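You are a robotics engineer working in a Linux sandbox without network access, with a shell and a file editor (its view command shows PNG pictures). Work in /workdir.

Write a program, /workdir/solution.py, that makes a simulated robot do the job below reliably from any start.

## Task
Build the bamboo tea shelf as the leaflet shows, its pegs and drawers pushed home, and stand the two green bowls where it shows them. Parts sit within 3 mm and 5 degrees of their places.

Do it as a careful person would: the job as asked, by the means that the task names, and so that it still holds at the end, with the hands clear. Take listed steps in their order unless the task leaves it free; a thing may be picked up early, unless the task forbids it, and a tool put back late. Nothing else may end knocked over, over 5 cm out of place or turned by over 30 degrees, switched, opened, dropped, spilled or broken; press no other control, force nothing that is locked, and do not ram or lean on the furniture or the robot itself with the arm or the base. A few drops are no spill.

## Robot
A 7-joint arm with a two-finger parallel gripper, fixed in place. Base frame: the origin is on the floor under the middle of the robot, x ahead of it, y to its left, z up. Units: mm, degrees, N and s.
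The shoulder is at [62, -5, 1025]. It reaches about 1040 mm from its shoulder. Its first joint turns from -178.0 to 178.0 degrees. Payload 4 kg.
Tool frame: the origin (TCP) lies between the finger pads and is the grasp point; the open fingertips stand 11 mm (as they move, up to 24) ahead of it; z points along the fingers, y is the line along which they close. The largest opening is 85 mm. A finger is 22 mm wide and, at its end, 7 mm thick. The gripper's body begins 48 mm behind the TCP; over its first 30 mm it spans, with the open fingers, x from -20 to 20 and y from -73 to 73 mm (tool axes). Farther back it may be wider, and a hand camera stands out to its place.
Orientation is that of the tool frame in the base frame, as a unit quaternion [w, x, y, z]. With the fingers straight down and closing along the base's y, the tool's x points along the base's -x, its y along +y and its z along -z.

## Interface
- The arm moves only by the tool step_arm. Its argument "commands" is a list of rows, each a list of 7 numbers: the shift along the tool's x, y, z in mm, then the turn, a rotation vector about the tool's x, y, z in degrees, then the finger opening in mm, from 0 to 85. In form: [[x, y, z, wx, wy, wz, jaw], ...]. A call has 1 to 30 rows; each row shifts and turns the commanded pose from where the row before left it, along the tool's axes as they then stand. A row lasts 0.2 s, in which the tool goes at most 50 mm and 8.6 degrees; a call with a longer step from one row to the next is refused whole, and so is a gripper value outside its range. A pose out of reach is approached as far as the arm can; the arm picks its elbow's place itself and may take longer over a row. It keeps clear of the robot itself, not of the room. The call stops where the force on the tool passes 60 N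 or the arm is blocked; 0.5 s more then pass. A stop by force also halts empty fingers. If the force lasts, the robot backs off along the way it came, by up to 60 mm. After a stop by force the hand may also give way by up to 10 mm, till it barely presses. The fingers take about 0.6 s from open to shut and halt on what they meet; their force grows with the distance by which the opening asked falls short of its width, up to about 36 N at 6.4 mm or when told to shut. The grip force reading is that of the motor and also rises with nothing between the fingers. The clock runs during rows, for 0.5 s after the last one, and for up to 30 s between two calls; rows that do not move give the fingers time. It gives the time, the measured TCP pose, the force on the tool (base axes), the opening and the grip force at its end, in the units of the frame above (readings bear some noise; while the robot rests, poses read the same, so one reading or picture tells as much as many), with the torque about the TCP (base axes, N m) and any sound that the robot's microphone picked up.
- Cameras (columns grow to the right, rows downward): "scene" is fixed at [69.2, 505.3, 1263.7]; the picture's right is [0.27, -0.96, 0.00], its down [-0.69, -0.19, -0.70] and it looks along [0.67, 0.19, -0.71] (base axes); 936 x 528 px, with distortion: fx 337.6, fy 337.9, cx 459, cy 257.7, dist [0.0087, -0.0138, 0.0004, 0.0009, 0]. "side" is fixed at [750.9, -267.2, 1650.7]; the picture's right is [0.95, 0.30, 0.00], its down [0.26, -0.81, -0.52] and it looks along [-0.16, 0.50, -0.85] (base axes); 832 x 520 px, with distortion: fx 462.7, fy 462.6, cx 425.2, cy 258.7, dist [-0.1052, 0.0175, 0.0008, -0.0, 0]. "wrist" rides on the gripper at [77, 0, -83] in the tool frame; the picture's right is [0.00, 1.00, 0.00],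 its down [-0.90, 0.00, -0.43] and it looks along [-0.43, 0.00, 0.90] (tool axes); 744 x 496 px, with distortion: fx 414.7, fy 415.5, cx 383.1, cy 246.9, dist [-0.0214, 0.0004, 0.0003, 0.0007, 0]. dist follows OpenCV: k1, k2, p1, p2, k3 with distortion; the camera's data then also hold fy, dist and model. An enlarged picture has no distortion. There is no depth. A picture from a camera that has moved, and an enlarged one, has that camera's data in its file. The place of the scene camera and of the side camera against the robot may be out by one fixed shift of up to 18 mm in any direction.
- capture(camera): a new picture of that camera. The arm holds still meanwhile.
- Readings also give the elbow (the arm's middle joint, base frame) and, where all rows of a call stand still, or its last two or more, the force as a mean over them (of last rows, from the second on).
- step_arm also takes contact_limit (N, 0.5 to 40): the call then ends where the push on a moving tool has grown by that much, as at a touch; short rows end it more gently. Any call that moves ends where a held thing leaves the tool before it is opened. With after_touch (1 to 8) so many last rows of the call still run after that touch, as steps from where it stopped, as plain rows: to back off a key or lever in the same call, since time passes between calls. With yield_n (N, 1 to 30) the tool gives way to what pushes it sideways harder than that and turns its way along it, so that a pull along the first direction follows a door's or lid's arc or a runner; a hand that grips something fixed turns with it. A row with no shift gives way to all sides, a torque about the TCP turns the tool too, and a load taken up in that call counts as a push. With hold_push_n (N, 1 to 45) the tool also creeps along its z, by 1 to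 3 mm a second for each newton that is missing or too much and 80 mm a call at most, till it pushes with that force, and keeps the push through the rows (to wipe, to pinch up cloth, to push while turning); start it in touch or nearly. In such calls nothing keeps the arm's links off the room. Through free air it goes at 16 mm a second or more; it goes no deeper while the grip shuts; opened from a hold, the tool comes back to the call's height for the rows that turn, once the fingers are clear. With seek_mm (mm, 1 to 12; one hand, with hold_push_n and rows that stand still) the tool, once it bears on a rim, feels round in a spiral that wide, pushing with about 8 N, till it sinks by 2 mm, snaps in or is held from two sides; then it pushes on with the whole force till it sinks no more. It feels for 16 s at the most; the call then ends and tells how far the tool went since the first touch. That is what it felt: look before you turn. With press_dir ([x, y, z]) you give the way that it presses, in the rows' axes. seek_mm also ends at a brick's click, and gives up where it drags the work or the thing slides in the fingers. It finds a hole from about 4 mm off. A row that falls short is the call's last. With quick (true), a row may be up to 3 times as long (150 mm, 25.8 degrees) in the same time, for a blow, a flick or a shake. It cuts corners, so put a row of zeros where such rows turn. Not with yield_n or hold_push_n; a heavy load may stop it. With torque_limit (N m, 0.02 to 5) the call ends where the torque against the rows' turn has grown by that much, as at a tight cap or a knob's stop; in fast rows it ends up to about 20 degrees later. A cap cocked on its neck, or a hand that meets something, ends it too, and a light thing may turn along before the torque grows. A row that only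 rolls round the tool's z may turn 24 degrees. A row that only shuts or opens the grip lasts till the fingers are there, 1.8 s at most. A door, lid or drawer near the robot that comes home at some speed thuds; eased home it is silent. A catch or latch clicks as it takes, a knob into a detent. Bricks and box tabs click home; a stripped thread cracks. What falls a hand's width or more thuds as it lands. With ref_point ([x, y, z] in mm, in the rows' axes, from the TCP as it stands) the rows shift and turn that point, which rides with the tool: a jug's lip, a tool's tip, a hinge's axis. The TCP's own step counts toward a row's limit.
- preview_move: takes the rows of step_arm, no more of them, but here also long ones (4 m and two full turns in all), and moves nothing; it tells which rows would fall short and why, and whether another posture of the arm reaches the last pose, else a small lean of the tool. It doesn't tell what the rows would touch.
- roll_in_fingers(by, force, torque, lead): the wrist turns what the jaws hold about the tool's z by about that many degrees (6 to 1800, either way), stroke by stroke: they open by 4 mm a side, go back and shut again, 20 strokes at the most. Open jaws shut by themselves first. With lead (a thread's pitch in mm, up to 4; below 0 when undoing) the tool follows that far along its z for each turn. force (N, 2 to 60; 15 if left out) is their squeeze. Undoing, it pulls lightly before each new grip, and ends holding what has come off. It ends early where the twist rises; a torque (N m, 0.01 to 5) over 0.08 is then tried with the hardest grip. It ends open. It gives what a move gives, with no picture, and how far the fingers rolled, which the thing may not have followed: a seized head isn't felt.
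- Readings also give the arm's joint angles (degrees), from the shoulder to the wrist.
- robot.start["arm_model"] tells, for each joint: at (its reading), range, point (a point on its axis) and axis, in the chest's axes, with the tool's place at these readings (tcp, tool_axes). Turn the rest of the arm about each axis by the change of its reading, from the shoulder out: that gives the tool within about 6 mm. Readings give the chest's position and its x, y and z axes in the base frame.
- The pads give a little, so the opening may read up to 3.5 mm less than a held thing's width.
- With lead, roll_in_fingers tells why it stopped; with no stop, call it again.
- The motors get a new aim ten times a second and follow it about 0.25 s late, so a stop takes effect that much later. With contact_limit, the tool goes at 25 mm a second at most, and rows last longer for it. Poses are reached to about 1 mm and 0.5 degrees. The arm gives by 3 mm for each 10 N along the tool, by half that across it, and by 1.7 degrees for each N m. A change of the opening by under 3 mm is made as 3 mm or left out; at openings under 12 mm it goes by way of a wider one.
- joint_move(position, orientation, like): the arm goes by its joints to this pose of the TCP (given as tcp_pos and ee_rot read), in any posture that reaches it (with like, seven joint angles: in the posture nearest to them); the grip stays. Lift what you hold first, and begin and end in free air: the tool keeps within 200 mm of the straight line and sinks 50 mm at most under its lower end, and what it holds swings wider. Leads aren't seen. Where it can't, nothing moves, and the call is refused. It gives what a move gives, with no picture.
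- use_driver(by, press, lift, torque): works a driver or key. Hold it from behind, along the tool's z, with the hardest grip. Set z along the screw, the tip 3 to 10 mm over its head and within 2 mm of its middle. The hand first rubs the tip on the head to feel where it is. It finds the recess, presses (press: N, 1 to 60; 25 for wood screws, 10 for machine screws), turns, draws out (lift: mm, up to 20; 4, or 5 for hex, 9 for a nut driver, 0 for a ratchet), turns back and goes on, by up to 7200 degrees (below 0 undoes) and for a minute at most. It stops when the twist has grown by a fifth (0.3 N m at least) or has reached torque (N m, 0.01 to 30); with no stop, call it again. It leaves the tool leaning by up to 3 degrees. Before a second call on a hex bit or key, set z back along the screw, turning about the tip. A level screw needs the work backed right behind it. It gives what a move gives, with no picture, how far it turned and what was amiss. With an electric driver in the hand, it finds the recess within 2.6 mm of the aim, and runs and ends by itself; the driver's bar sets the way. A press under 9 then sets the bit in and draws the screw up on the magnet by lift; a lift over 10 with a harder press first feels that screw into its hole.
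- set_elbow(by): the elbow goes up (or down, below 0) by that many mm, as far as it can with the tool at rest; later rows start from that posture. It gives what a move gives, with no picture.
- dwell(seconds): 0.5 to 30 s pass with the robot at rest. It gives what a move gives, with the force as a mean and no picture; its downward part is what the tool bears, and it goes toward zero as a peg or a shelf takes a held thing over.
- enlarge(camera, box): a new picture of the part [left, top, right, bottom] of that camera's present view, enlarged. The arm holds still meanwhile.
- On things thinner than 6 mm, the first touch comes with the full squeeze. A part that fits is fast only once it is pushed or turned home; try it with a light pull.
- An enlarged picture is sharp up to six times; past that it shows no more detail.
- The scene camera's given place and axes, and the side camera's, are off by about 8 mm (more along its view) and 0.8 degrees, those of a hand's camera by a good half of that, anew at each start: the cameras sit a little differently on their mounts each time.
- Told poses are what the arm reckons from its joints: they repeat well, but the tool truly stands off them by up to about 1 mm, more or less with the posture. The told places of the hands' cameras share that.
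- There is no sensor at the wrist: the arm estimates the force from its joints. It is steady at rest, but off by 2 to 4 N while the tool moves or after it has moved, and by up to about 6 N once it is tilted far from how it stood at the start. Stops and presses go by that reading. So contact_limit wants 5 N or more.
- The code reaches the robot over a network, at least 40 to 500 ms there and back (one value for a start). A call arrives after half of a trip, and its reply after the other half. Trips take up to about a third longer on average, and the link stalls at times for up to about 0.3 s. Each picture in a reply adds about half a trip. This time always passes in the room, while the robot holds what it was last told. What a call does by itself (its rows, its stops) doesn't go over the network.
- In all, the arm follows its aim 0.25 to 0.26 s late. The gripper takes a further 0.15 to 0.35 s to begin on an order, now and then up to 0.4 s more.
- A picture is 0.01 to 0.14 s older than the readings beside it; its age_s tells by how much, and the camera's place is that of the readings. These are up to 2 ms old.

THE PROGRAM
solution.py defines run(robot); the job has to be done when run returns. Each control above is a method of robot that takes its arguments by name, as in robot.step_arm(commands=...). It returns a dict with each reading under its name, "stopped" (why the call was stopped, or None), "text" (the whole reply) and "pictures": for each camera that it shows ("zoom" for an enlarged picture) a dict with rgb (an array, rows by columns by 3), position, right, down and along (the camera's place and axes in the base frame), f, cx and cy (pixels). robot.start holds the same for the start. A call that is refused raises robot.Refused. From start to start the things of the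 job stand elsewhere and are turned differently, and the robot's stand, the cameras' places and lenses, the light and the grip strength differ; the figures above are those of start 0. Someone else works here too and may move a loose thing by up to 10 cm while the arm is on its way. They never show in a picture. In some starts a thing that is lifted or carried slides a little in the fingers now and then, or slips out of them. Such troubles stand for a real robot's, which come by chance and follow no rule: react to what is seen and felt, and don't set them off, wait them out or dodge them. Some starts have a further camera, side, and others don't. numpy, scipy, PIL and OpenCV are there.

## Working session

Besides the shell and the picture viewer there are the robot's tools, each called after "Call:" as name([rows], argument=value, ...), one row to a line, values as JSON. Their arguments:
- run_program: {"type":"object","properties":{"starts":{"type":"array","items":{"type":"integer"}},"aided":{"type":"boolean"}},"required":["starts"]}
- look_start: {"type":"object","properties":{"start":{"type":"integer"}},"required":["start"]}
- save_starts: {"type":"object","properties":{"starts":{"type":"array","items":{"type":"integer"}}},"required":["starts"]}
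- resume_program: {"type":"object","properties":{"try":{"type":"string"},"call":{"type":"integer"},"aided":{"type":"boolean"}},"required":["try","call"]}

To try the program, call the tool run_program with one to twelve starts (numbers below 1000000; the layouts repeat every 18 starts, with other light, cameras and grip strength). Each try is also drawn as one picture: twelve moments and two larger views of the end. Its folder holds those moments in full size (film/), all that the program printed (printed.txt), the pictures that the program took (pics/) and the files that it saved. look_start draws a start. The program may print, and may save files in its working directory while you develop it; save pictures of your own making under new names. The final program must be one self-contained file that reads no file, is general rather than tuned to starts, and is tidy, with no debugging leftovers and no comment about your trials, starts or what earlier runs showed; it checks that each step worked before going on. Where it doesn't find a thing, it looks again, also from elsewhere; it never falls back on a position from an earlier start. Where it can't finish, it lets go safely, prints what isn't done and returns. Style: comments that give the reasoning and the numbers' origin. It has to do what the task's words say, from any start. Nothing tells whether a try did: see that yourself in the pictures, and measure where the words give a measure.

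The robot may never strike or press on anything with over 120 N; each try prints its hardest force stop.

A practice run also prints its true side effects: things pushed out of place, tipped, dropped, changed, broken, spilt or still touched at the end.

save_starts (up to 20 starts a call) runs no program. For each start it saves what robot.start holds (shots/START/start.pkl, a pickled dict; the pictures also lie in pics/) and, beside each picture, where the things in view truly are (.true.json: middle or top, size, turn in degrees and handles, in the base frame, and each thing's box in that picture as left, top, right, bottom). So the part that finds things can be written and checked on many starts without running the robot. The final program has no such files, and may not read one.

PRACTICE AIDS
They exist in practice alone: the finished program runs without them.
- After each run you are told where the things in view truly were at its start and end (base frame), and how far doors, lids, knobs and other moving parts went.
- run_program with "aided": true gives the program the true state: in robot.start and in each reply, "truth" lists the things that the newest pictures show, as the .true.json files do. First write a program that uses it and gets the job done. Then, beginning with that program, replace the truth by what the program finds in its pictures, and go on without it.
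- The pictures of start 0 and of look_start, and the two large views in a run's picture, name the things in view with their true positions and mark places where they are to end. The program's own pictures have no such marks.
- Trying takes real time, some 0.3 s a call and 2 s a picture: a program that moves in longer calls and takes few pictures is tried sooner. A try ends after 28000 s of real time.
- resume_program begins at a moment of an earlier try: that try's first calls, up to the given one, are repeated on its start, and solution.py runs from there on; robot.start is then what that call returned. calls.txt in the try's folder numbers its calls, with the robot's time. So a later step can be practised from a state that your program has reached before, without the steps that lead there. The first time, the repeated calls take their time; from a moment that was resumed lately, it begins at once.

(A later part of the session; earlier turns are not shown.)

```bash
cd /workdir && ls -la . src dev runs && wc -l src/*.py dev/*.py && cat src/10_geometry.py src/20_kit.py
```

```text
.:
total 76
drwxr-xr-x  9 agent agent  4096 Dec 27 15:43 .
drwxr-xr-x 22 root  root   4096 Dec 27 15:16 ..
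drwxr-xr-x  2 agent agent  4096 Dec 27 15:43 __pycache__
drwxr-xr-x  2 agent agent  4096 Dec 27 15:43 dev
drwxr-xr-x  2 agent agent  4096 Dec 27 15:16 pics
drwxr-xr-x  7 agent agent  4096 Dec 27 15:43 runs
drwxr-xr-x 20 agent agent  4096 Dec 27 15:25 shots
-rw-r--r--  1 agent agent 40177 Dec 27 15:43 solution.py
drwxr-xr-x  2 agent agent  4096 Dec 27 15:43 src
drwxr-xr-x  3 agent agent  4096 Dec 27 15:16 start0

dev:
total 60
drwxr-xr-x 2 agent agent 4096 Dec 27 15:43 .
drwxr-xr-x 9 agent agent 4096 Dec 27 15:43 ..
-rw-r--r-- 1 agent agent 2122 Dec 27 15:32 base0.py
-rwxr-xr-x 1 agent agent  112 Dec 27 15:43 build.sh
-rw-r--r-- 1 agent agent 2359 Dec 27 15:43 debug.py
-rw-r--r-- 1 agent agent 4455 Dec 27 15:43 exp1.py
-rw-r--r-- 1 agent agent  779 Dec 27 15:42 k1.py
-rw-r--r-- 1 agent agent 2522 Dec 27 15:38 lib.py
-rw-r--r-- 1 agent agent  611 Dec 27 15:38 m1.py
-rw-r--r-- 1 agent agent  431 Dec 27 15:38 m2.py
-rw-r--r-- 1 agent agent 1319 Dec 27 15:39 m3.py
-rw-r--r-- 1 agent agent 2513 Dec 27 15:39 m4.py
-rw-r--r-- 1 agent agent  945 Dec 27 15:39 m5.py
-rw-r--r-- 1 agent agent  554 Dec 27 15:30 mont.py

runs:
total 28
drwxr-xr-x 7 agent agent 4096 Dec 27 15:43 .
drwxr-xr-x 9 agent agent 4096 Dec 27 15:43 ..
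drwxr-xr-x 4 agent agent 4096 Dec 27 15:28 002_start1
drwxr-xr-x 4 agent agent 4096 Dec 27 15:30 003_start1
drwxr-xr-x 4 agent agent 4096 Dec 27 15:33 004_start1
drwxr-xr-x 4 agent agent 4096 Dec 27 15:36 005_start1
drwxr-xr-x 5 agent agent 4096 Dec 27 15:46 006_start1

src:
total 52
drwxr-xr-x 2 agent agent 4096 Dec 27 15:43 .
drwxr-xr-x 9 agent agent 4096 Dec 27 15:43 ..
-rw-r--r-- 1 agent agent 7213 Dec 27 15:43 10_geometry.py
-rw-r--r-- 1 agent agent 4707 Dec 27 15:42 20_kit.py
-rw-r--r-- 1 agent agent 9213 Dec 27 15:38 30_vision.py
-rw-r--r-- 1 agent agent 9431 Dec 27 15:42 50_arm.py
-rw-r--r-- 1 agent agent 2799 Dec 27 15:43 60_job.py
  185 src/10_geometry.py
   96 src/20_kit.py
  181 src/30_vision.py
  176 src/50_arm.py
   71 src/60_job.py
   38 dev/base0.py
   39 dev/debug.py
   74 dev/exp1.py
   12 dev/k1.py
   42 dev/lib.py
   13 dev/m1.py
   11 dev/m2.py
   26 dev/m3.py
   29 dev/m4.py
   14 dev/m5.py
   14 dev/mont.py
 1021 total
import functools
import itertools

import cv2
import numpy as np
from scipy import ndimage
from scipy.spatial import ConvexHull, cKDTree
from scipy.spatial.transform import Rotation

# ------------------------------------------------------------------ poses
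# A pose is a 4 x 4 matrix; lengths are mm, angles degrees.

EX, EY, EZ = np.eye(3)


def unit(v):
    v = np.asarray(v, float)
    return v / np.maximum(np.linalg.norm(v, axis=-1, keepdims=True), 1e-12)


def pose(rot=None, at=(0, 0, 0)):
    T = np.eye(4)
    if rot is not None:
        T[:3, :3] = rot
    T[:3, 3] = at
    return T


def shift(x=0.0, y=0.0, z=0.0):
    return pose(None, (x, y, z))


def turn(axis, degrees):
    return pose(Rotation.from_rotvec(unit(axis) * np.radians(degrees)).as_matrix())


def inv(T):
    return pose(T[:3, :3].T, -T[:3, :3].T @ T[:3, 3])


def apply(T, points):
    return np.asarray(points, float) @ T[:3, :3].T + T[:3, 3]


def rotvec(R):
    return np.degrees(Rotation.from_matrix(R[:3, :3]).as_rotvec())


def small_pose(d):
    """The pose of a shift d[:3] and a rotation vector d[3:]."""
    return pose(Rotation.from_rotvec(np.radians(d[3:])).as_matrix(), d[:3])


def difference(A, B):
    """Shift and rotation vector that lead from pose A to pose B, in A's axes."""
    D = inv(A) @ B
    return np.r_[D[:3, 3], rotvec(D)]


def distance(A, B):
    d = difference(A, B)
    return np.linalg.norm(d[:3]), np.linalg.norm(d[3:])


def heading(v):
    return np.degrees(np.arctan2(v[1], v[0]))


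def lean(T):
    """The angle between a pose's z axis and the vertical."""
    return np.degrees(np.arccos(np.clip(T[2, 2], -1, 1)))


def wrap(degrees):
    return (degrees + 180) % 360 - 180


# ------------------------------------------------------------------ shapes

def box(x0, x1, y0, y1, z0, z1):
    return np.array(list(itertools.product((x0, x1), (y0, y1), (z0, z1))), float)


def prism(outline, axis, lo, hi):
    """A convex outline, given in the two other axes, drawn out along an axis."""
    return np.vstack([np.insert(np.array(outline, float), axis, end, axis=1) for end in (lo, hi)])


def ring(radius, level, axis=2, centre=(0, 0), sides=32):
    a = np.arange(sides) * 2 * np.pi / sides
    flat = np.c_[np.cos(a), np.sin(a)] * radius + centre
    return np.insert(flat, axis, level, axis=1)


def slotted(x0, x1, y0, y1, z0, z1, slots, y_mid, width, length):
    """A board with through slots across it at the x places `slots`, as boxes."""
    a, b = y_mid - length / 2, y_mid + length / 2
    cuts = [x0] + [x + s * width / 2 for x in slots for s in (-1, 1)] + [x1]
    return [box(x0, x1, y0, a, z0, z1), box(x0, x1, b, y1, z0, z1)] + [
        box(lo, hi, a, b, z0, z1) for lo, hi in zip(cuts[::2], cuts[1::2])]


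class Shape:
    """A rigid thing as a union of convex pieces, each with a colour.

    It knows the points along its visible edges (for fitting it to pictures),
    which sight lines it blocks and how near a point is to it.
    """

    def __init__(self, pieces, spacing=2.0, circles=()):
        self.colours = [c for c, _ in pieces]
        self.pieces = [np.asarray(v, float) for _, v in pieces]
        self.corners = np.vstack(self.pieces)
        self.lo, self.hi = self.corners.min(0), self.corners.max(0)
        self.middle = (self.lo + self.hi) / 2
        self.radius = np.linalg.norm(self.corners - self.middle, axis=1).max()
        hulls = [ConvexHull(v) for v in self.pieces]
        self.planes = [np.unique(np.round(h.equations, 6), axis=0) for h in hulls]
        if spacing:
            self._sample_edges(hulls, spacing, circles)

    def _sample_edges(self, hulls, spacing, circles):
        rows = []
        for hull in hulls:
            for i, simplex in enumerate(hull.simplices):
                for k, j in enumerate(hull.neighbors[i]):
                    n1, n2 = hull.equations[i, :3], hull.equations[j, :3]
                    if j < i or n1 @ n2 > 0.9999:
                        continue
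                    a, b = hull.points[np.delete(simplex, k)]
                    count = max(1, int(np.linalg.norm(b - a) / spacing))
                    for t in (np.arange(count) + 0.5) / count:
                        rows.append(np.r_[a + t * (b - a), unit(b - a), n1, n2])
        rows = np.array(rows)
        # Seams between pieces are no edges: round a true edge the solid fills
        # clearly less, or clearly more, than half a circle.
        a = (np.arange(24) + 0.5) * np.pi / 12
        u, v = rows[:, 6:9], np.cross(rows[:, 3:6], rows[:, 6:9])
        probes = rows[:, None, :3] + 0.2 * (np.cos(a)[:, None] * u[:, None] + np.sin(a)[:, None] * v[:, None])
        filled = (self.gap(probes.reshape(-1, 3)) < 0).reshape(len(rows), -1).mean(1)
        # The facets of a round piece show only where they form its outline.
        facet = (np.sum(rows[:, 6:9] * rows[:, 9:12], 1) > 0.9) & (filled < 0.55)
        keep = facet | (filled < 0.42) | ((filled > 0.58) & (filled < 0.95))
        rows, facet, hollow = rows[keep], facet[keep], filled[keep] > 0.58
        for circle in circles:
            along = unit(np.roll(circle, -1, 0) - np.roll(circle, 1, 0))
            rows = np.vstack([rows, np.c_[circle, along, np.zeros((len(circle), 6))]])
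            facet, hollow = (np.r_[flag, np.zeros(len(circle), bool)] for flag in (facet, hollow))
        self.points, self.along = rows[:, :3], rows[:, 3:6]
        self.normal_a, self.normal_b = rows[:, 6:9], rows[:, 9:12]
        self.facet, self.hollow = facet, hollow

    @staticmethod
    def union(placed):
        """One shape out of several, each at a pose."""
        whole = Shape([(c, apply(T, v)) for shape, T in placed for c, v in zip(shape.colours, shape.pieces)], 0)
        whole.points = np.vstack([apply(T, shape.points) for shape, T in placed])
        for name in ("along", "normal_a", "normal_b"):
            setattr(whole, name, np.vstack([getattr(shape, name) @ T[:3, :3].T for shape, T in placed]))
        for name in ("facet", "hollow"):
            setattr(whole, name, np.concatenate([getattr(shape, name) for shape, _ in placed]))
        return whole

    def gap(self, points):
        """How far points lie outside (below 0: inside); near corners it errs low."""
        return np.min([(points @ p[:, :3].T + p[:, 3]).max(1) for p in self.planes], axis=0)

    def blocks(self, points, eye, grow=-0.05):
        """Which of the lines from points to the eye pass through the shape."""
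        rays = eye - points
        t = np.clip(np.sum((self.middle - points) * rays, 1) / np.sum(rays * rays, 1), 0, 1)
        near = np.linalg.norm(points + t[:, None] * rays - self.middle, axis=1) < self.radius + 2 * max(grow, 0)
        hit = np.zeros(len(points), bool)
        if not near.any():
            return hit
        points, rays = points[near], rays[near]
        for p in self.planes:
            height, rate = points @ p[:, :3].T + p[:, 3] - grow, rays @ p[:, :3].T
            rate = np.where(np.abs(rate) < 1e-9, 1e-9, rate)
            cross = -height / rate
            enter = np.where(rate < 0, cross, 0).max(1).clip(0)
            leave = np.where(rate > 0, cross, 1).min(1)
            hit[near] |= enter < leave
        return hit

# ------------------------------------------------------------------ the kit
# Sizes are measured on the parts; places are taken from the leaflet's drawings.
# Each part's frame is the shelf's as it is built: x to the right seen from the
# front, y to the back, z up, with the origin on the face that the part rests on.

BAMBOO, WALNUT, GREEN, BRASS, GREY = range(5)

SLOT_W, SLOT_L = 11.0, 31.0
LOW_X = (-115.0, 0.0, 115.0)      # the short uprights along the plinth
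TALL_X = (-90.0, 30.0)            # the tall uprights along the long board
ROW_Y = 10.0                      # the row of slots, behind the plinth's middle


def tenon(z_root, z_end):
    """A 30 x 10 mm tenon, its two narrow sides chamfered at the end."""
    z_bevel = z_end - np.sign(z_end - z_root) * 1.5
    return prism([(-15, z_root), (15, z_root), (15, z_bevel), (13.5, z_end), (-13.5, z_end), (-15, z_bevel)], 0, -5, 5)


def coloured(colour, pieces):
    return [(colour, piece) for piece in pieces]


def knob(radius_a, y_a, radius_b, y_b):
    return np.vstack([ring(r, y, 1, (0, 22.5), 16) for r, y in ((radius_a, y_a), (radius_b, y_b))])


SHAPES = {
    "plinth": Shape(coloured(WALNUT, slotted(-138, 138, -45, 45, 0, 20, LOW_X, ROW_Y, SLOT_W, SLOT_L)
                             + [box(-138, 138, 39, 45, 20, 30)]), 3.0),
    "short upright": Shape(coloured(BAMBOO, [box(-5, 5, -28, 28, 0, 44), tenon(0, -9), tenon(44, 53)])),
    "tall upright": Shape(coloured(BAMBOO, [
        box(-5, 5, -28, 28, 0, 66), tenon(0, -9), box(-5, 5, -15, 15, 66, 76),
        box(-5, 5, -15, -4.5, 76, 86), box(-5, 5, 4.5, 15, 76, 86), tenon(86, 100)])),
    "long board": Shape(coloured(BAMBOO, slotted(-130, 130, -28, 28, 0, 10, sorted(LOW_X + TALL_X), 0, SLOT_W, SLOT_L)), 3.0),
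    "short board": Shape(coloured(BAMBOO, slotted(-88, 88, -28, 28, 0, 10, (-60, 60), 0, SLOT_W, SLOT_L)), 3.0),
    "peg": Shape(coloured(WALNUT, [
        box(-15, 0, -8, 8, 0, 17),
        prism([(0, -4), (26, -4), (32, -2.5), (32, 2.5), (26, 4), (0, 4)], 2, 0, 8)]), 1.0),
    "drawer": Shape([(WALNUT, box(-51.5, 51.5, -28, -23, 3, 43))] + coloured(BAMBOO, [
        box(-51.5, 51.5, -28, 28, 0, 3), box(-51.5, 51.5, 24.5, 28, 3, 42),
        box(-51.5, -48, -23, 24.5, 3, 42), box(48, 51.5, -23, 24.5, 3, 42)]) + coloured(BRASS, [
        knob(4, -28, 4, -33), knob(4, -33, 7, -36), knob(7, -36, 7, -45)])),
    "bowl": Shape(coloured(GREEN, [np.vstack([ring(15.5, 0), ring(15.5, 4)]), np.vstack([ring(15.5, 4), ring(25, 32)])]),
                  circles=[ring(22.5, 32, sides=48)]),
}


# ------------------------------------------------------------------ the hand

CAMERA_IN_TOOL = pose(np.array([[0, 1, 0], [-0.903, 0, -0.429], [-0.429, 0, 0.903]]).T, (77, 0, -83.3))


def tip_reach(gap):
    """How far the fingertips stand ahead of the TCP: 11 mm open, 24 mm nearly shut,
    on the arc of the fingers' 57 mm links."""
    return np.sqrt(57.15 ** 2 - (gap / 2 - 5.4) ** 2) - 33.0


def finger_pieces(gap):
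    g, tip = gap / 2, tip_reach(gap)
    one = [box(-11, 11, g, g + 7, tip - 38, tip),
           prism([(g + 7, tip - 3), (g + 12, tip - 7), (g + 17, tip - 34), (g + 30, tip - 46), (g + 30, tip - 58),
                  (g + 1, tip - 52), (g + 1, tip - 38)], 0, -11, 11),
           prism([(g + 2, tip - 46), (g + 8, tip - 39), (g + 32, tip - 49), (g + 34, tip - 60),
                  (42 + 0.7 * g, -100), (8, -100)], 0, -20, 20)]
    return one + [piece * (1, -1, 1) for piece in one]


def finger_shape(gap):
    return Shape(coloured(GREY, finger_pieces(gap)), 0)


def skin(pieces, spacing):
    """Points about `spacing` apart all over the surfaces of convex pieces."""
    points = []
    for piece in pieces:
        for a, b, c in piece[ConvexHull(piece).simplices]:
            n = int(max(np.linalg.norm(b - a), np.linalg.norm(c - a), np.linalg.norm(c - b)) / spacing) + 1
            i, j = np.nonzero(np.add.outer(np.arange(n + 1), np.arange(n + 1)) <= n)
            points.append(a + np.outer(i / n, b - a) + np.outer(j / n, c - a))
    points = np.vstack(points)
    return points[np.unique(np.round(points / (0.7 * spacing)), axis=0, return_index=True)[1]]


# The gripper's body, the wrist behind it, and the hand camera on its bracket.
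HAND_BODY = skin([box(-20, 20, -40, 40, -80, -48), np.vstack([ring(40, -78, sides=12), ring(50, -310, sides=12)]),
                  box(45, 110, -25, 25, -125, -68), box(30, 90, -48, 48, -205, -135)], 10)


@functools.lru_cache(None)
def hand_points(gap):
    """Points on the whole hand with the fingers that far open, in the tool's axes."""
    pieces = finger_pieces(gap)
    return np.vstack([skin(pieces[0::3], 3.5), skin(pieces[1::3], 5), skin(pieces[2::3], 9), HAND_BODY])
```

```bash
cd /workdir && cat src/30_vision.py src/50_arm.py src/60_job.py
```

```text
# ------------------------------------------------------------------ pictures

class Lens:
    """The correction of a camera's told place and axes, shared by its pictures."""

    def __init__(self):
        self.fix = np.eye(4)


class View:
    """One picture with its camera. A hand camera's view also knows the tool's pose and the fingers."""

    def __init__(self, picture, lens, tool=None, gap=None):
        self.rgb = np.ascontiguousarray(picture["rgb"][:, :, :3])
        self.height, self.width = self.rgb.shape[:2]
        self.f = np.array([picture["f"], picture.get("fy", picture["f"])], float)
        self.centre = np.array([picture["cx"], picture["cy"]], float)
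        self.dist = np.array(picture.get("dist", np.zeros(5)), float)
        axes = np.array([picture["right"], picture["down"], picture["along"]], float).T
        self.told = pose(Rotation.from_matrix(axes).as_matrix(), picture["position"])
        self.lens, self.tool = lens, tool
        self.fingers = None if gap is None else finger_shape(gap)
        self.smooth = cv2.GaussianBlur(self.rgb.astype(np.float32), (0, 0), 0.7)

    @property
    def pose(self):
        return self.told @ self.lens.fix

    def pixels(self, local):
        """Pixels of points given in the camera's axes."""
        x, y = (local[..., :2] / np.maximum(local[..., 2:], 1.0)).clip(-2, 2).T
        k1, k2, p1, p2, k3 = self.dist
        r2 = x * x + y * y
        k = 1 + r2 * (k1 + r2 * (k2 + r2 * k3))
        bent = np.array([x * k + 2 * p1 * x * y + p2 * (r2 + 2 * x * x), y * k + p1 * (r2 + 2 * y * y) + 2 * p2 * x * y])
        return bent.T * self.f + self.centre

    def project(self, points):
        return self.pixels(apply(inv(self.pose), points))

    def inside(self, pixels, margin=0):
        return ((pixels >= margin) & (pixels <= np.array([self.width, self.height]) - 1 - margin)).all(-1)

    def rays(self, pixels):
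        K = np.array([[self.f[0], 0, self.centre[0]], [0, self.f[1], self.centre[1]], [0, 0, 1]])
        flat = cv2.undistortPoints(np.asarray(pixels, float).reshape(-1, 1, 2), K, self.dist).reshape(-1, 2)
        return np.c_[flat, np.ones(len(flat))] @ self.pose[:3, :3].T

    def on_level(self, pixels, z):
        rays, eye = self.rays(pixels), self.pose[:3, 3]
        return eye + rays * ((z - eye[2]) / np.minimum(rays[:, 2], -1e-3))[:, None]

    def sample(self, image, pixels):
        shape = pixels.shape[:-1]
        grid = pixels.reshape(shape[0], -1, 2).astype(np.float32)
        out = cv2.remap(image, grid, None, cv2.INTER_LINEAR, borderMode=cv2.BORDER_REPLICATE)
        return out.reshape(shape + image.shape[2:])


class Edges:
    """The edge points of a shape that one view should show, and the picture's edges near them."""

    def __init__(self, view, shape, T, others, reach):
        self.view, self.shape = view, shape
        eye_world = view.pose[:3, 3]
        eye = apply(inv(T), eye_world)
        sight = eye - shape.points
        outline = np.sum(sight * shape.normal_a, 1) * np.sum(sight * shape.normal_b, 1) < 0
        local = apply(inv(view.pose) @ T, shape.points)
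        keep = (outline | ~shape.facet) & (local[:, 2] > 20) & view.inside(view.pixels(local), 3)
        index = np.flatnonzero(keep)
        index = index[~shape.blocks(shape.points[index], eye)]
        for other, place, grow in others + ([(view.fingers, view.tool, 1.5)] if view.fingers else []):
            back = inv(place)
            index = index[~other.blocks(apply(back @ T, shape.points[index]), apply(back, eye_world), grow)]
        self.points, self.count = shape.points[index], len(index)
        if not self.count:
            return
        self.outline, self.hollow = outline[index], shape.hollow[index]
        self.at = view.project(apply(T, self.points))
        step = view.project(apply(T, self.points + 0.5 * shape.along[index])) - self.at
        self.scale = view.f[0] / local[index, 2]
        self.tangent = unit(step)
        self.normal = self.tangent[:, ::-1] * (1, -1)
        # An edge seen end on has no direction, and two that nearly coincide blur into one.
        self.weight = np.where(self.hollow, 0.3, 1.0) * (np.linalg.norm(step, axis=1) > 0.1 * self.scale)
        i, j = cKDTree(self.at).query_pairs(3 + 1.5 * self.scale.mean(), output_type="ndarray").T
        apart = np.abs(np.sum((self.at[i] - self.at[j]) * self.normal[i], 1))
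        twin = (apart < 3) & (np.abs(np.sum(self.normal[i] * self.normal[j], 1)) > 0.95) & (
            np.linalg.norm(np.cross(self.points[i] - self.points[j], shape.along[index[i]]), axis=1) > 1.0)
        crowded = np.zeros(self.count, bool)
        crowded[i[twin]] = crowded[j[twin]] = True
        self.weight *= np.where(crowded, np.where(self.outline, 0.4, 0.1), 1.0)
        self._search(reach)

    def _search(self, reach):
        """Find the colour steps across each edge point: offsets (px) and strengths (0 to 1)."""
        offsets = np.arange(-reach - 1.5, reach + 1.51, 0.5)
        beside = np.array([-1.5, 0, 1.5])
        grid = (self.at[:, None, None] + offsets[None, :, None, None] * self.normal[:, None, None]
                + beside[None, None, :, None] * self.tangent[:, None, None])
        profile = self.view.sample(self.view.smooth, grid).mean(2)
        change = profile[:, 2:] - profile[:, :-2]
        # Shadows and gloss change the brightness alone, so a change of hue counts for more.
        grey = change.mean(2, keepdims=True)
        slope = np.sqrt(grey[..., 0] ** 2 + 4 * np.mean((change - grey) ** 2, 2))
        left, mid, right = slope[:, :-2], slope[:, 1:-1], slope[:, 2:]
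        peak = (mid > left) & (mid >= right)
        place = offsets[2:-2] + 0.25 * (left - right) / np.minimum(left - 2 * mid + right, -1e-6)
        level = mid / (0.03 * profile.mean(2)[:, 2:-2] + 1.5)
        strength = np.where(peak, level ** 2 / (1 + level ** 2), 0)
        strength *= np.sqrt(mid / np.maximum(mid.max(1, keepdims=True), 1e-6))
        best = np.argsort(-strength, 1)[:, :5]
        self.found = np.take_along_axis(place, best, 1)
        self.strength = np.take_along_axis(strength, best, 1)

    def offset(self, T, fix=None):
        """How far across its edge each point has moved with the shape at T."""
        camera = self.view.pose if fix is None else self.view.told @ fix
        return np.sum((self.view.pixels(apply(inv(camera) @ T, self.points)) - self.at) * self.normal, 1)

    def pull(self, offset, sigma):
        """Each point's way to the picture's edges within about sigma, and its trust in that."""
        miss = self.found - offset[:, None]
        like = self.strength * np.exp(-0.5 * (miss / sigma) ** 2)
        total = like.sum(1)
        return (like * miss).sum(1) / np.maximum(total, 1e-9), self.weight * total / (total + 0.15)


def slopes(function, size, step=0.01):
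    base = function(np.zeros(size))
    return base, np.array([(function(step * e) - base) / step for e in np.eye(size)]).T


def fit(shape, start, views, spread, others=(), reach=6.0, lens=None):
    """Move a shape till its edges lie on the pictures' edges.

    spread: how far it may be from `start` (three shifts, three turns; its own axes).
    reach: how far (mm) the edges are looked for at first.
    lens: if given, that camera's mounting is fitted too.
    Returns the pose, the share of its edges that was found, and their number.
    """
    T, others = start.copy(), list(others)
    prior = 1 / np.r_[spread, ([6] * 3 + [1] * 3) if lens else []] ** 2
    size, sets = len(prior), []
    while True:
        sets = []
        for view in views:
            scale = view.f[0] / max(60, np.linalg.norm(apply(T, shape.middle) - view.pose[:3, 3]))
            pixels = max(2.5, reach * scale)
            edges = Edges(view, shape, T, others, pixels)
            if edges.count >= 8:
                def moved(d, e=edges):
                    return e.offset(T @ small_pose(d[:6]), lens.fix @ small_pose(d[6:]) if lens else None)
                sets.append((edges, pixels, slopes(moved, size)[1]))
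        if not sets:
            return T, 0.0, 0
        sofar = np.r_[difference(start, T), difference(np.eye(4), lens.fix) if lens else []]
        d = np.zeros(size)
        for narrow in (0.6, 0.6, 0.45, 0.45, 0.3, 0.3):
            A, b = np.diag(prior), -prior * (sofar + d)
            for edges, pixels, J in sets:
                sigma = max(0.8, narrow * pixels)
                way, trust = edges.pull(J @ d, sigma)
                # Points along one edge share their errors: about eight count as one.
                w = trust / (8 * (0.5 * sigma) ** 2)
                A, b = A + J.T @ (J * w[:, None]), b + J.T @ (w * way)
            d += np.linalg.solve(A, b)
        T = T @ small_pose(d[:6])
        if lens:
            lens.fix = lens.fix @ small_pose(d[6:])
        if reach < 0.7:
            break
        reach *= 0.55
    found = total = 0.0
    for edges, pixels, J in sets:
        close = np.abs(edges.found - (J @ d)[:, None]) < np.maximum(1.0, 0.5 * edges.scale)[:, None]
        found += np.sum(edges.weight * (close * edges.strength > 0.3).any(1))
        total += edges.weight.sum()
    return T, found / max(total, 1e-6), int(total)

# ------------------------------------------------------------------ the arm

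class Trouble(Exception):
    """A step did not work out; the caller looks again and retries, or gives up."""


class Kinematics:
    """The arm's geometry, as the robot tells it, to judge what is in reach and in which posture."""

    def __init__(self, start):
        model = start["arm_model"]
        chest = pose(np.array(start["chest axes"]).T, start["chest position"])
        self.rest = np.array(model["at"])
        self.limits = np.array(model["range"])
        self.points = apply(chest, model["point"])
        self.axes = unit(np.array(model["axis"]) @ chest[:3, :3].T)
        self.tool = chest @ pose(Rotation.from_matrix(np.array(model["tool_axes"]).T).as_matrix(), model["tcp"])
        self.shoulder = self.points[1]

    def forward(self, joints):
        """Tool poses, and the joints' points and axes, for rows of joint angles."""
        joints = np.atleast_2d(joints)
        T = np.tile(np.eye(4), (len(joints), 1, 1))
        points, axes = [], []
        for point, axis, angle in zip(self.points, self.axes, np.radians(joints - self.rest).T):
            points.append(T[:, :3, :3] @ point + T[:, :3, 3])
            axes.append(T[:, :3, :3] @ axis)
            K = np.cross(np.eye(3), axis)
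            link = np.tile(np.eye(4), (len(joints), 1, 1))
            link[:, :3, :3] += np.sin(angle)[:, None, None] * K + (1 - np.cos(angle))[:, None, None] * (K @ K)
            link[:, :3, 3] = point - link[:, :3, :3] @ point
            T = T @ link
        return T @ self.tool, np.stack(points, 1), np.stack(axes, 1)

    def _descend(self, q, goals, rounds):
        """Damped least squares; the spare joint holds the elbow up and the joints off their ends."""
        low, high = self.limits.T
        for _ in range(rounds):
            T, points, axes = self.forward(q)
            twist = Rotation.from_matrix(goals[:, :3, :3] @ T[:, :3, :3].transpose(0, 2, 1)).as_rotvec()
            miss = np.c_[(goals[:, :3, 3] - T[:, :3, 3]) / 300, twist]
            J = np.concatenate([np.cross(axes, T[:, None, :3, 3] - points) / 300, axes], 2).transpose(0, 2, 1)
            room = np.minimum(q - low, high - q)
            wish = np.radians(0.3 * np.clip(22 - room, 0, None) * np.sign(low + high - 2 * q))
            wish[:, 2] -= 0.03 * np.radians(q[:, 2])
            rest = miss - np.einsum("nij,nj->ni", J, wish)
            gain = np.linalg.solve(J @ J.transpose(0, 2, 1) + 0.002 * np.eye(6), rest[..., None])[..., 0]
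            step = np.degrees(wish + np.einsum("nij,ni->nj", J, gain))
            step *= 20 / np.maximum(np.abs(step).max(1, keepdims=True), 20)
            q = np.clip(q + step, low, high)
        return q, np.linalg.norm(miss, axis=1) < 0.012

    def strain(self, q, reached):
        """0 for an easy posture, more near a joint's end or with the elbow low, infinite if unfit."""
        low, high = self.limits.T
        room = np.minimum(q - low, high - q)
        room[:, 3] = np.minimum(q[:, 3] - low[3] - 8, 2 * (high[3] - q[:, 3]))
        elbow = self.forward(q)[1][:, 3, 2] - self.shoulder[2]
        cost = np.sum((np.clip(25 - room, 0, None) / 15) ** 2, 1) + (q[:, 2] / 60) ** 2 + np.clip(150 - elbow, 0, None) / 200
        return np.where(reached & (room.min(1) > 5) & (elbow > 10) & (np.abs(q[:, 2]) < 85), cost, np.inf)

    def solve(self, goals):
        """The easiest posture for each tool pose, and its strain."""
        goals = np.asarray(goals).reshape(-1, 4, 4)
        azimuth = heading((goals[:, :3, 3] - 300 * goals[:, :3, 2] - self.shoulder).T)
        roll = wrap(heading(goals[:, :3, 0].T) - azimuth)
        seeds = []
        for swivel, wrist, extra in ((0, 55, 0), (0, -20, 0), (40, 55, 0), (-40, 55, 0), (0, 55, 360)):
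            seed = np.tile([0.0, 35, swivel, 90, 0, wrist, 0], (len(goals), 1))
            seed[:, 0], seed[:, 6] = azimuth + 0.5 * swivel, np.clip(roll - extra * np.sign(roll), -170, 170)
            seeds.append(seed)
        q, reached = self._descend(np.vstack(seeds), np.tile(goals, (len(seeds), 1, 1)), 40)
        cost = self.strain(q, reached).reshape(len(seeds), -1)
        best, each = cost.argmin(0), np.arange(len(goals))
        return q.reshape(len(seeds), -1, 7)[best, each], cost[best, each]

    def follow(self, q, goals):
        """The postures that grow out of q for nearby tool poses, and their strain."""
        q, reached = self._descend(np.array(q, float).reshape(-1, 7), np.asarray(goals).reshape(-1, 4, 4), 20)
        return q, self.strain(q, reached)


class Arm:
    """Moves and readings. The rows of step_arm count from the commanded pose, so that is kept here."""

    def __init__(self, robot):
        self.robot, self.kinematics, self.lens = robot, Kinematics(robot.start), Lens()
        self._read(robot.start)
        self.aim, self.trust, self.jaw = self.tool.copy(), 1, 85.0

    def _read(self, reply):
        w, x, y, z = reply["ee_rot"]
        self.tool = pose(Rotation.from_quat([x, y, z, w]).as_matrix(), reply["tcp_pos"])
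        self.force = np.array(reply["contact_force"])
        self.gap, self.joints = reply["finger_gap"], np.array(reply["joint angles"])
        self.stopped, self.text = reply["stopped"], reply["text"]

    def _rows(self, path, step, twist):
        rows, here = [], self.aim
        for goal in path:
            way, spin = goal[:3, 3] - here[:3, 3], rotvec(inv(here) @ goal)
            n = int(max(1, np.ceil(np.linalg.norm(way) / step), np.ceil(np.linalg.norm(spin) / twist)))
            for _ in range(n):
                row = np.r_[here[:3, :3].T @ way / n, spin / n]
                rows.append([float(v) for v in row] + [float(self.jaw)])
                here = here @ small_pose(row)
        return rows

    def move(self, *path, step=30.0, twist=7.0, rest=0, **options):
        """Go straight through the poses. True if it got there, False after a touch or a stop."""
        rows = self._rows(path, step, twist) + [[0.0] * 6 + [float(self.jaw)]] * rest
        for first in range(0, len(rows), 30):
            line = [self.aim]
            for row in rows[first:first + 30]:
                line.append(line[-1] @ small_pose(np.array(row[:6])))
            self._read(self.robot.step_arm(commands=rows[first:first + 30], **options))
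            if self.stopped:
                self._after_stop(line)
                return False
            self.aim = line[-1]
            # A pose is reached to 1 mm and 0.5 degrees, and the arm gives 3 mm for 10 N; more is a shortfall.
            off, askew = distance(self.aim, self.tool)
            load = np.linalg.norm(self.force)
            if off > 2.5 + 0.35 * load or askew > 1.5 + 0.15 * load:
                self.aim, self.trust = self.tool.copy(), 1
                return False
        return True

    def _after_stop(self, line):
        """After a touch the command lies on the rows' line where the tool got to; else at the tool."""
        here, self.aim, nearest = self.tool[:3, 3], self.tool.copy(), 3.0
        for a, b in zip(line, line[1:]) if "row's line" in self.stopped else ():
            way = b[:3, 3] - a[:3, 3]
            at = a[:3, 3] + way * np.clip((here - a[:3, 3]) @ way / max(way @ way, 1e-9), 0, 1)
            if np.linalg.norm(at - here) < nearest:
                self.aim, nearest = pose(a[:3, :3], at), np.linalg.norm(at - here)
        if nearest == 3.0:
            self.trust = 1

    def glide(self, *path, **options):
        """A move through free air, which has to arrive."""
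        if not self.move(*path, **options):
            raise Trouble("the arm did not get where it should: " + (self.stopped or "out of reach"))
        # The tool scatters about its command, so the mean of the misses tells where the command is.
        self.trust = min(self.trust + 1, 8)
        self.aim = self.aim @ small_pose(difference(self.aim, self.tool) / self.trust)

    def fingers(self, opening):
        self.jaw = float(np.clip(opening, 0, 85))
        self._read(self.robot.step_arm(commands=[[0.0] * 6 + [self.jaw]]))

    def reaches(self, *path):
        rows = self._rows(path, 1000, 90)
        return "fall short" not in self.robot.preview_move(commands=rows)["text"]

    def swing(self, goal, joints):
        """Go by the joints to a pose, in the given posture."""
        x, y, z, w = (float(v) for v in Rotation.from_matrix(goal[:3, :3]).as_quat())
        self._read(self.robot.joint_move(position=[float(v) for v in goal[:3, 3]], orientation=[w, x, y, z],
                                         like=[float(v) for v in joints]))
        arrived = not self.stopped and distance(goal, self.tool)[0] < 4
        self.aim, self.trust = (goal if arrived else self.tool).copy(), 1
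        if not arrived:
            raise Trouble("the arm did not get where it should: " + (self.stopped or "out of reach"))

    def look(self, box=None):
        """A picture from the hand, or an enlarged part of it."""
        if box is None:
            picture = self.robot.capture(camera="wrist")["pictures"]["wrist"]
        else:
            picture = self.robot.enlarge(camera="wrist", box=[int(v) for v in box])["pictures"]["zoom"]
        view = View(picture, self.lens, gap=self.gap)
        # The camera's axes are told to more places than the tool's, so the tool is reckoned from them.
        view.tool = view.told @ inv(CAMERA_IN_TOOL)
        return view

# ------------------------------------------------------------------ handling

DOWN = np.diag([-1.0, 1, -1, 1])   # fingers down, closing along y, the camera on the -x side


class Thing:
    def __init__(self, kind, T, shape=None):
        self.kind, self.pose, self.shape = kind, T, shape or SHAPES[kind]
        self.place = None      # its place in the shelf's axes, once it is built in


class Grip:
    """A way to hold a part: the tool's pose in the part's axes.

    at: where the fingertips' lowest edge lies; yaw: 0 closes along the part's y;
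    tilt: the lean about the closing line, below 0 toward the camera's side.
    """

    def __init__(self, at, yaw, tilt, width, opening, cost=0.0):
        self.width, self.opening, self.cost = width, opening, cost + (tilt / 25) ** 2
        self.tool = (shift(*at) @ shift(z=11 * abs(np.sin(np.radians(tilt)))) @ turn(EZ, yaw) @ turn(EY, tilt)
                     @ DOWN @ shift(z=-tip_reach(width)))


def raised(T, height):
    return shift(z=height) @ T


def backed(T, way):
    return T @ shift(z=-way)


class Bench:
    """What is on the table, and the moves and looks that every step needs."""

    def __init__(self, robot):
        self.arm = Arm(robot)
        self.things, self.table = [], None
        self.held, self.in_hand = None, None

    def others(self, *leave_out):
        """What may hide a thing from the camera."""
        found = [(t.shape, t.pose, 0.0 if t.place is not None else 1.0) for t in self.things
                 if t not in leave_out and t is not self.held]
        return found

    def room(self, tool, gap, *leave_out):
        """The least distance between the hand at that pose and the things or the table."""
        points = apply(tool, hand_points(int(round(gap))))
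        least = min(30.0, points[:, 2].min() - self.table)
        for thing in self.things:
            if thing not in leave_out and thing is not self.held:
                local = apply(inv(thing.pose), points)
                local = local[((local > thing.shape.lo - least) & (local < thing.shape.hi + least)).all(1)]
                if len(local):
                    least = min(least, thing.shape.gap(local).min())
        return least

    def travel(self, goal, joints=None):
        arm = self.arm
        top = self.table + 230
        if joints is None:
            joints = arm.kinematics.solve(goal)[0][0]
        off, askew = distance(arm.aim, goal)
        if off < 130 and askew < 35 and arm.reaches(goal):
            return arm.glide(goal, rest=1)
        if arm.aim[2, 3] < top:
            arm.move(raised(arm.aim, top - arm.aim[2, 3]), step=40)
        over = raised(goal, max(0, top - goal[2, 3]))
        arm.swing(over, arm.kinematics.follow(joints, over)[0][0])
        arm.glide(goal, step=40, rest=1)
```

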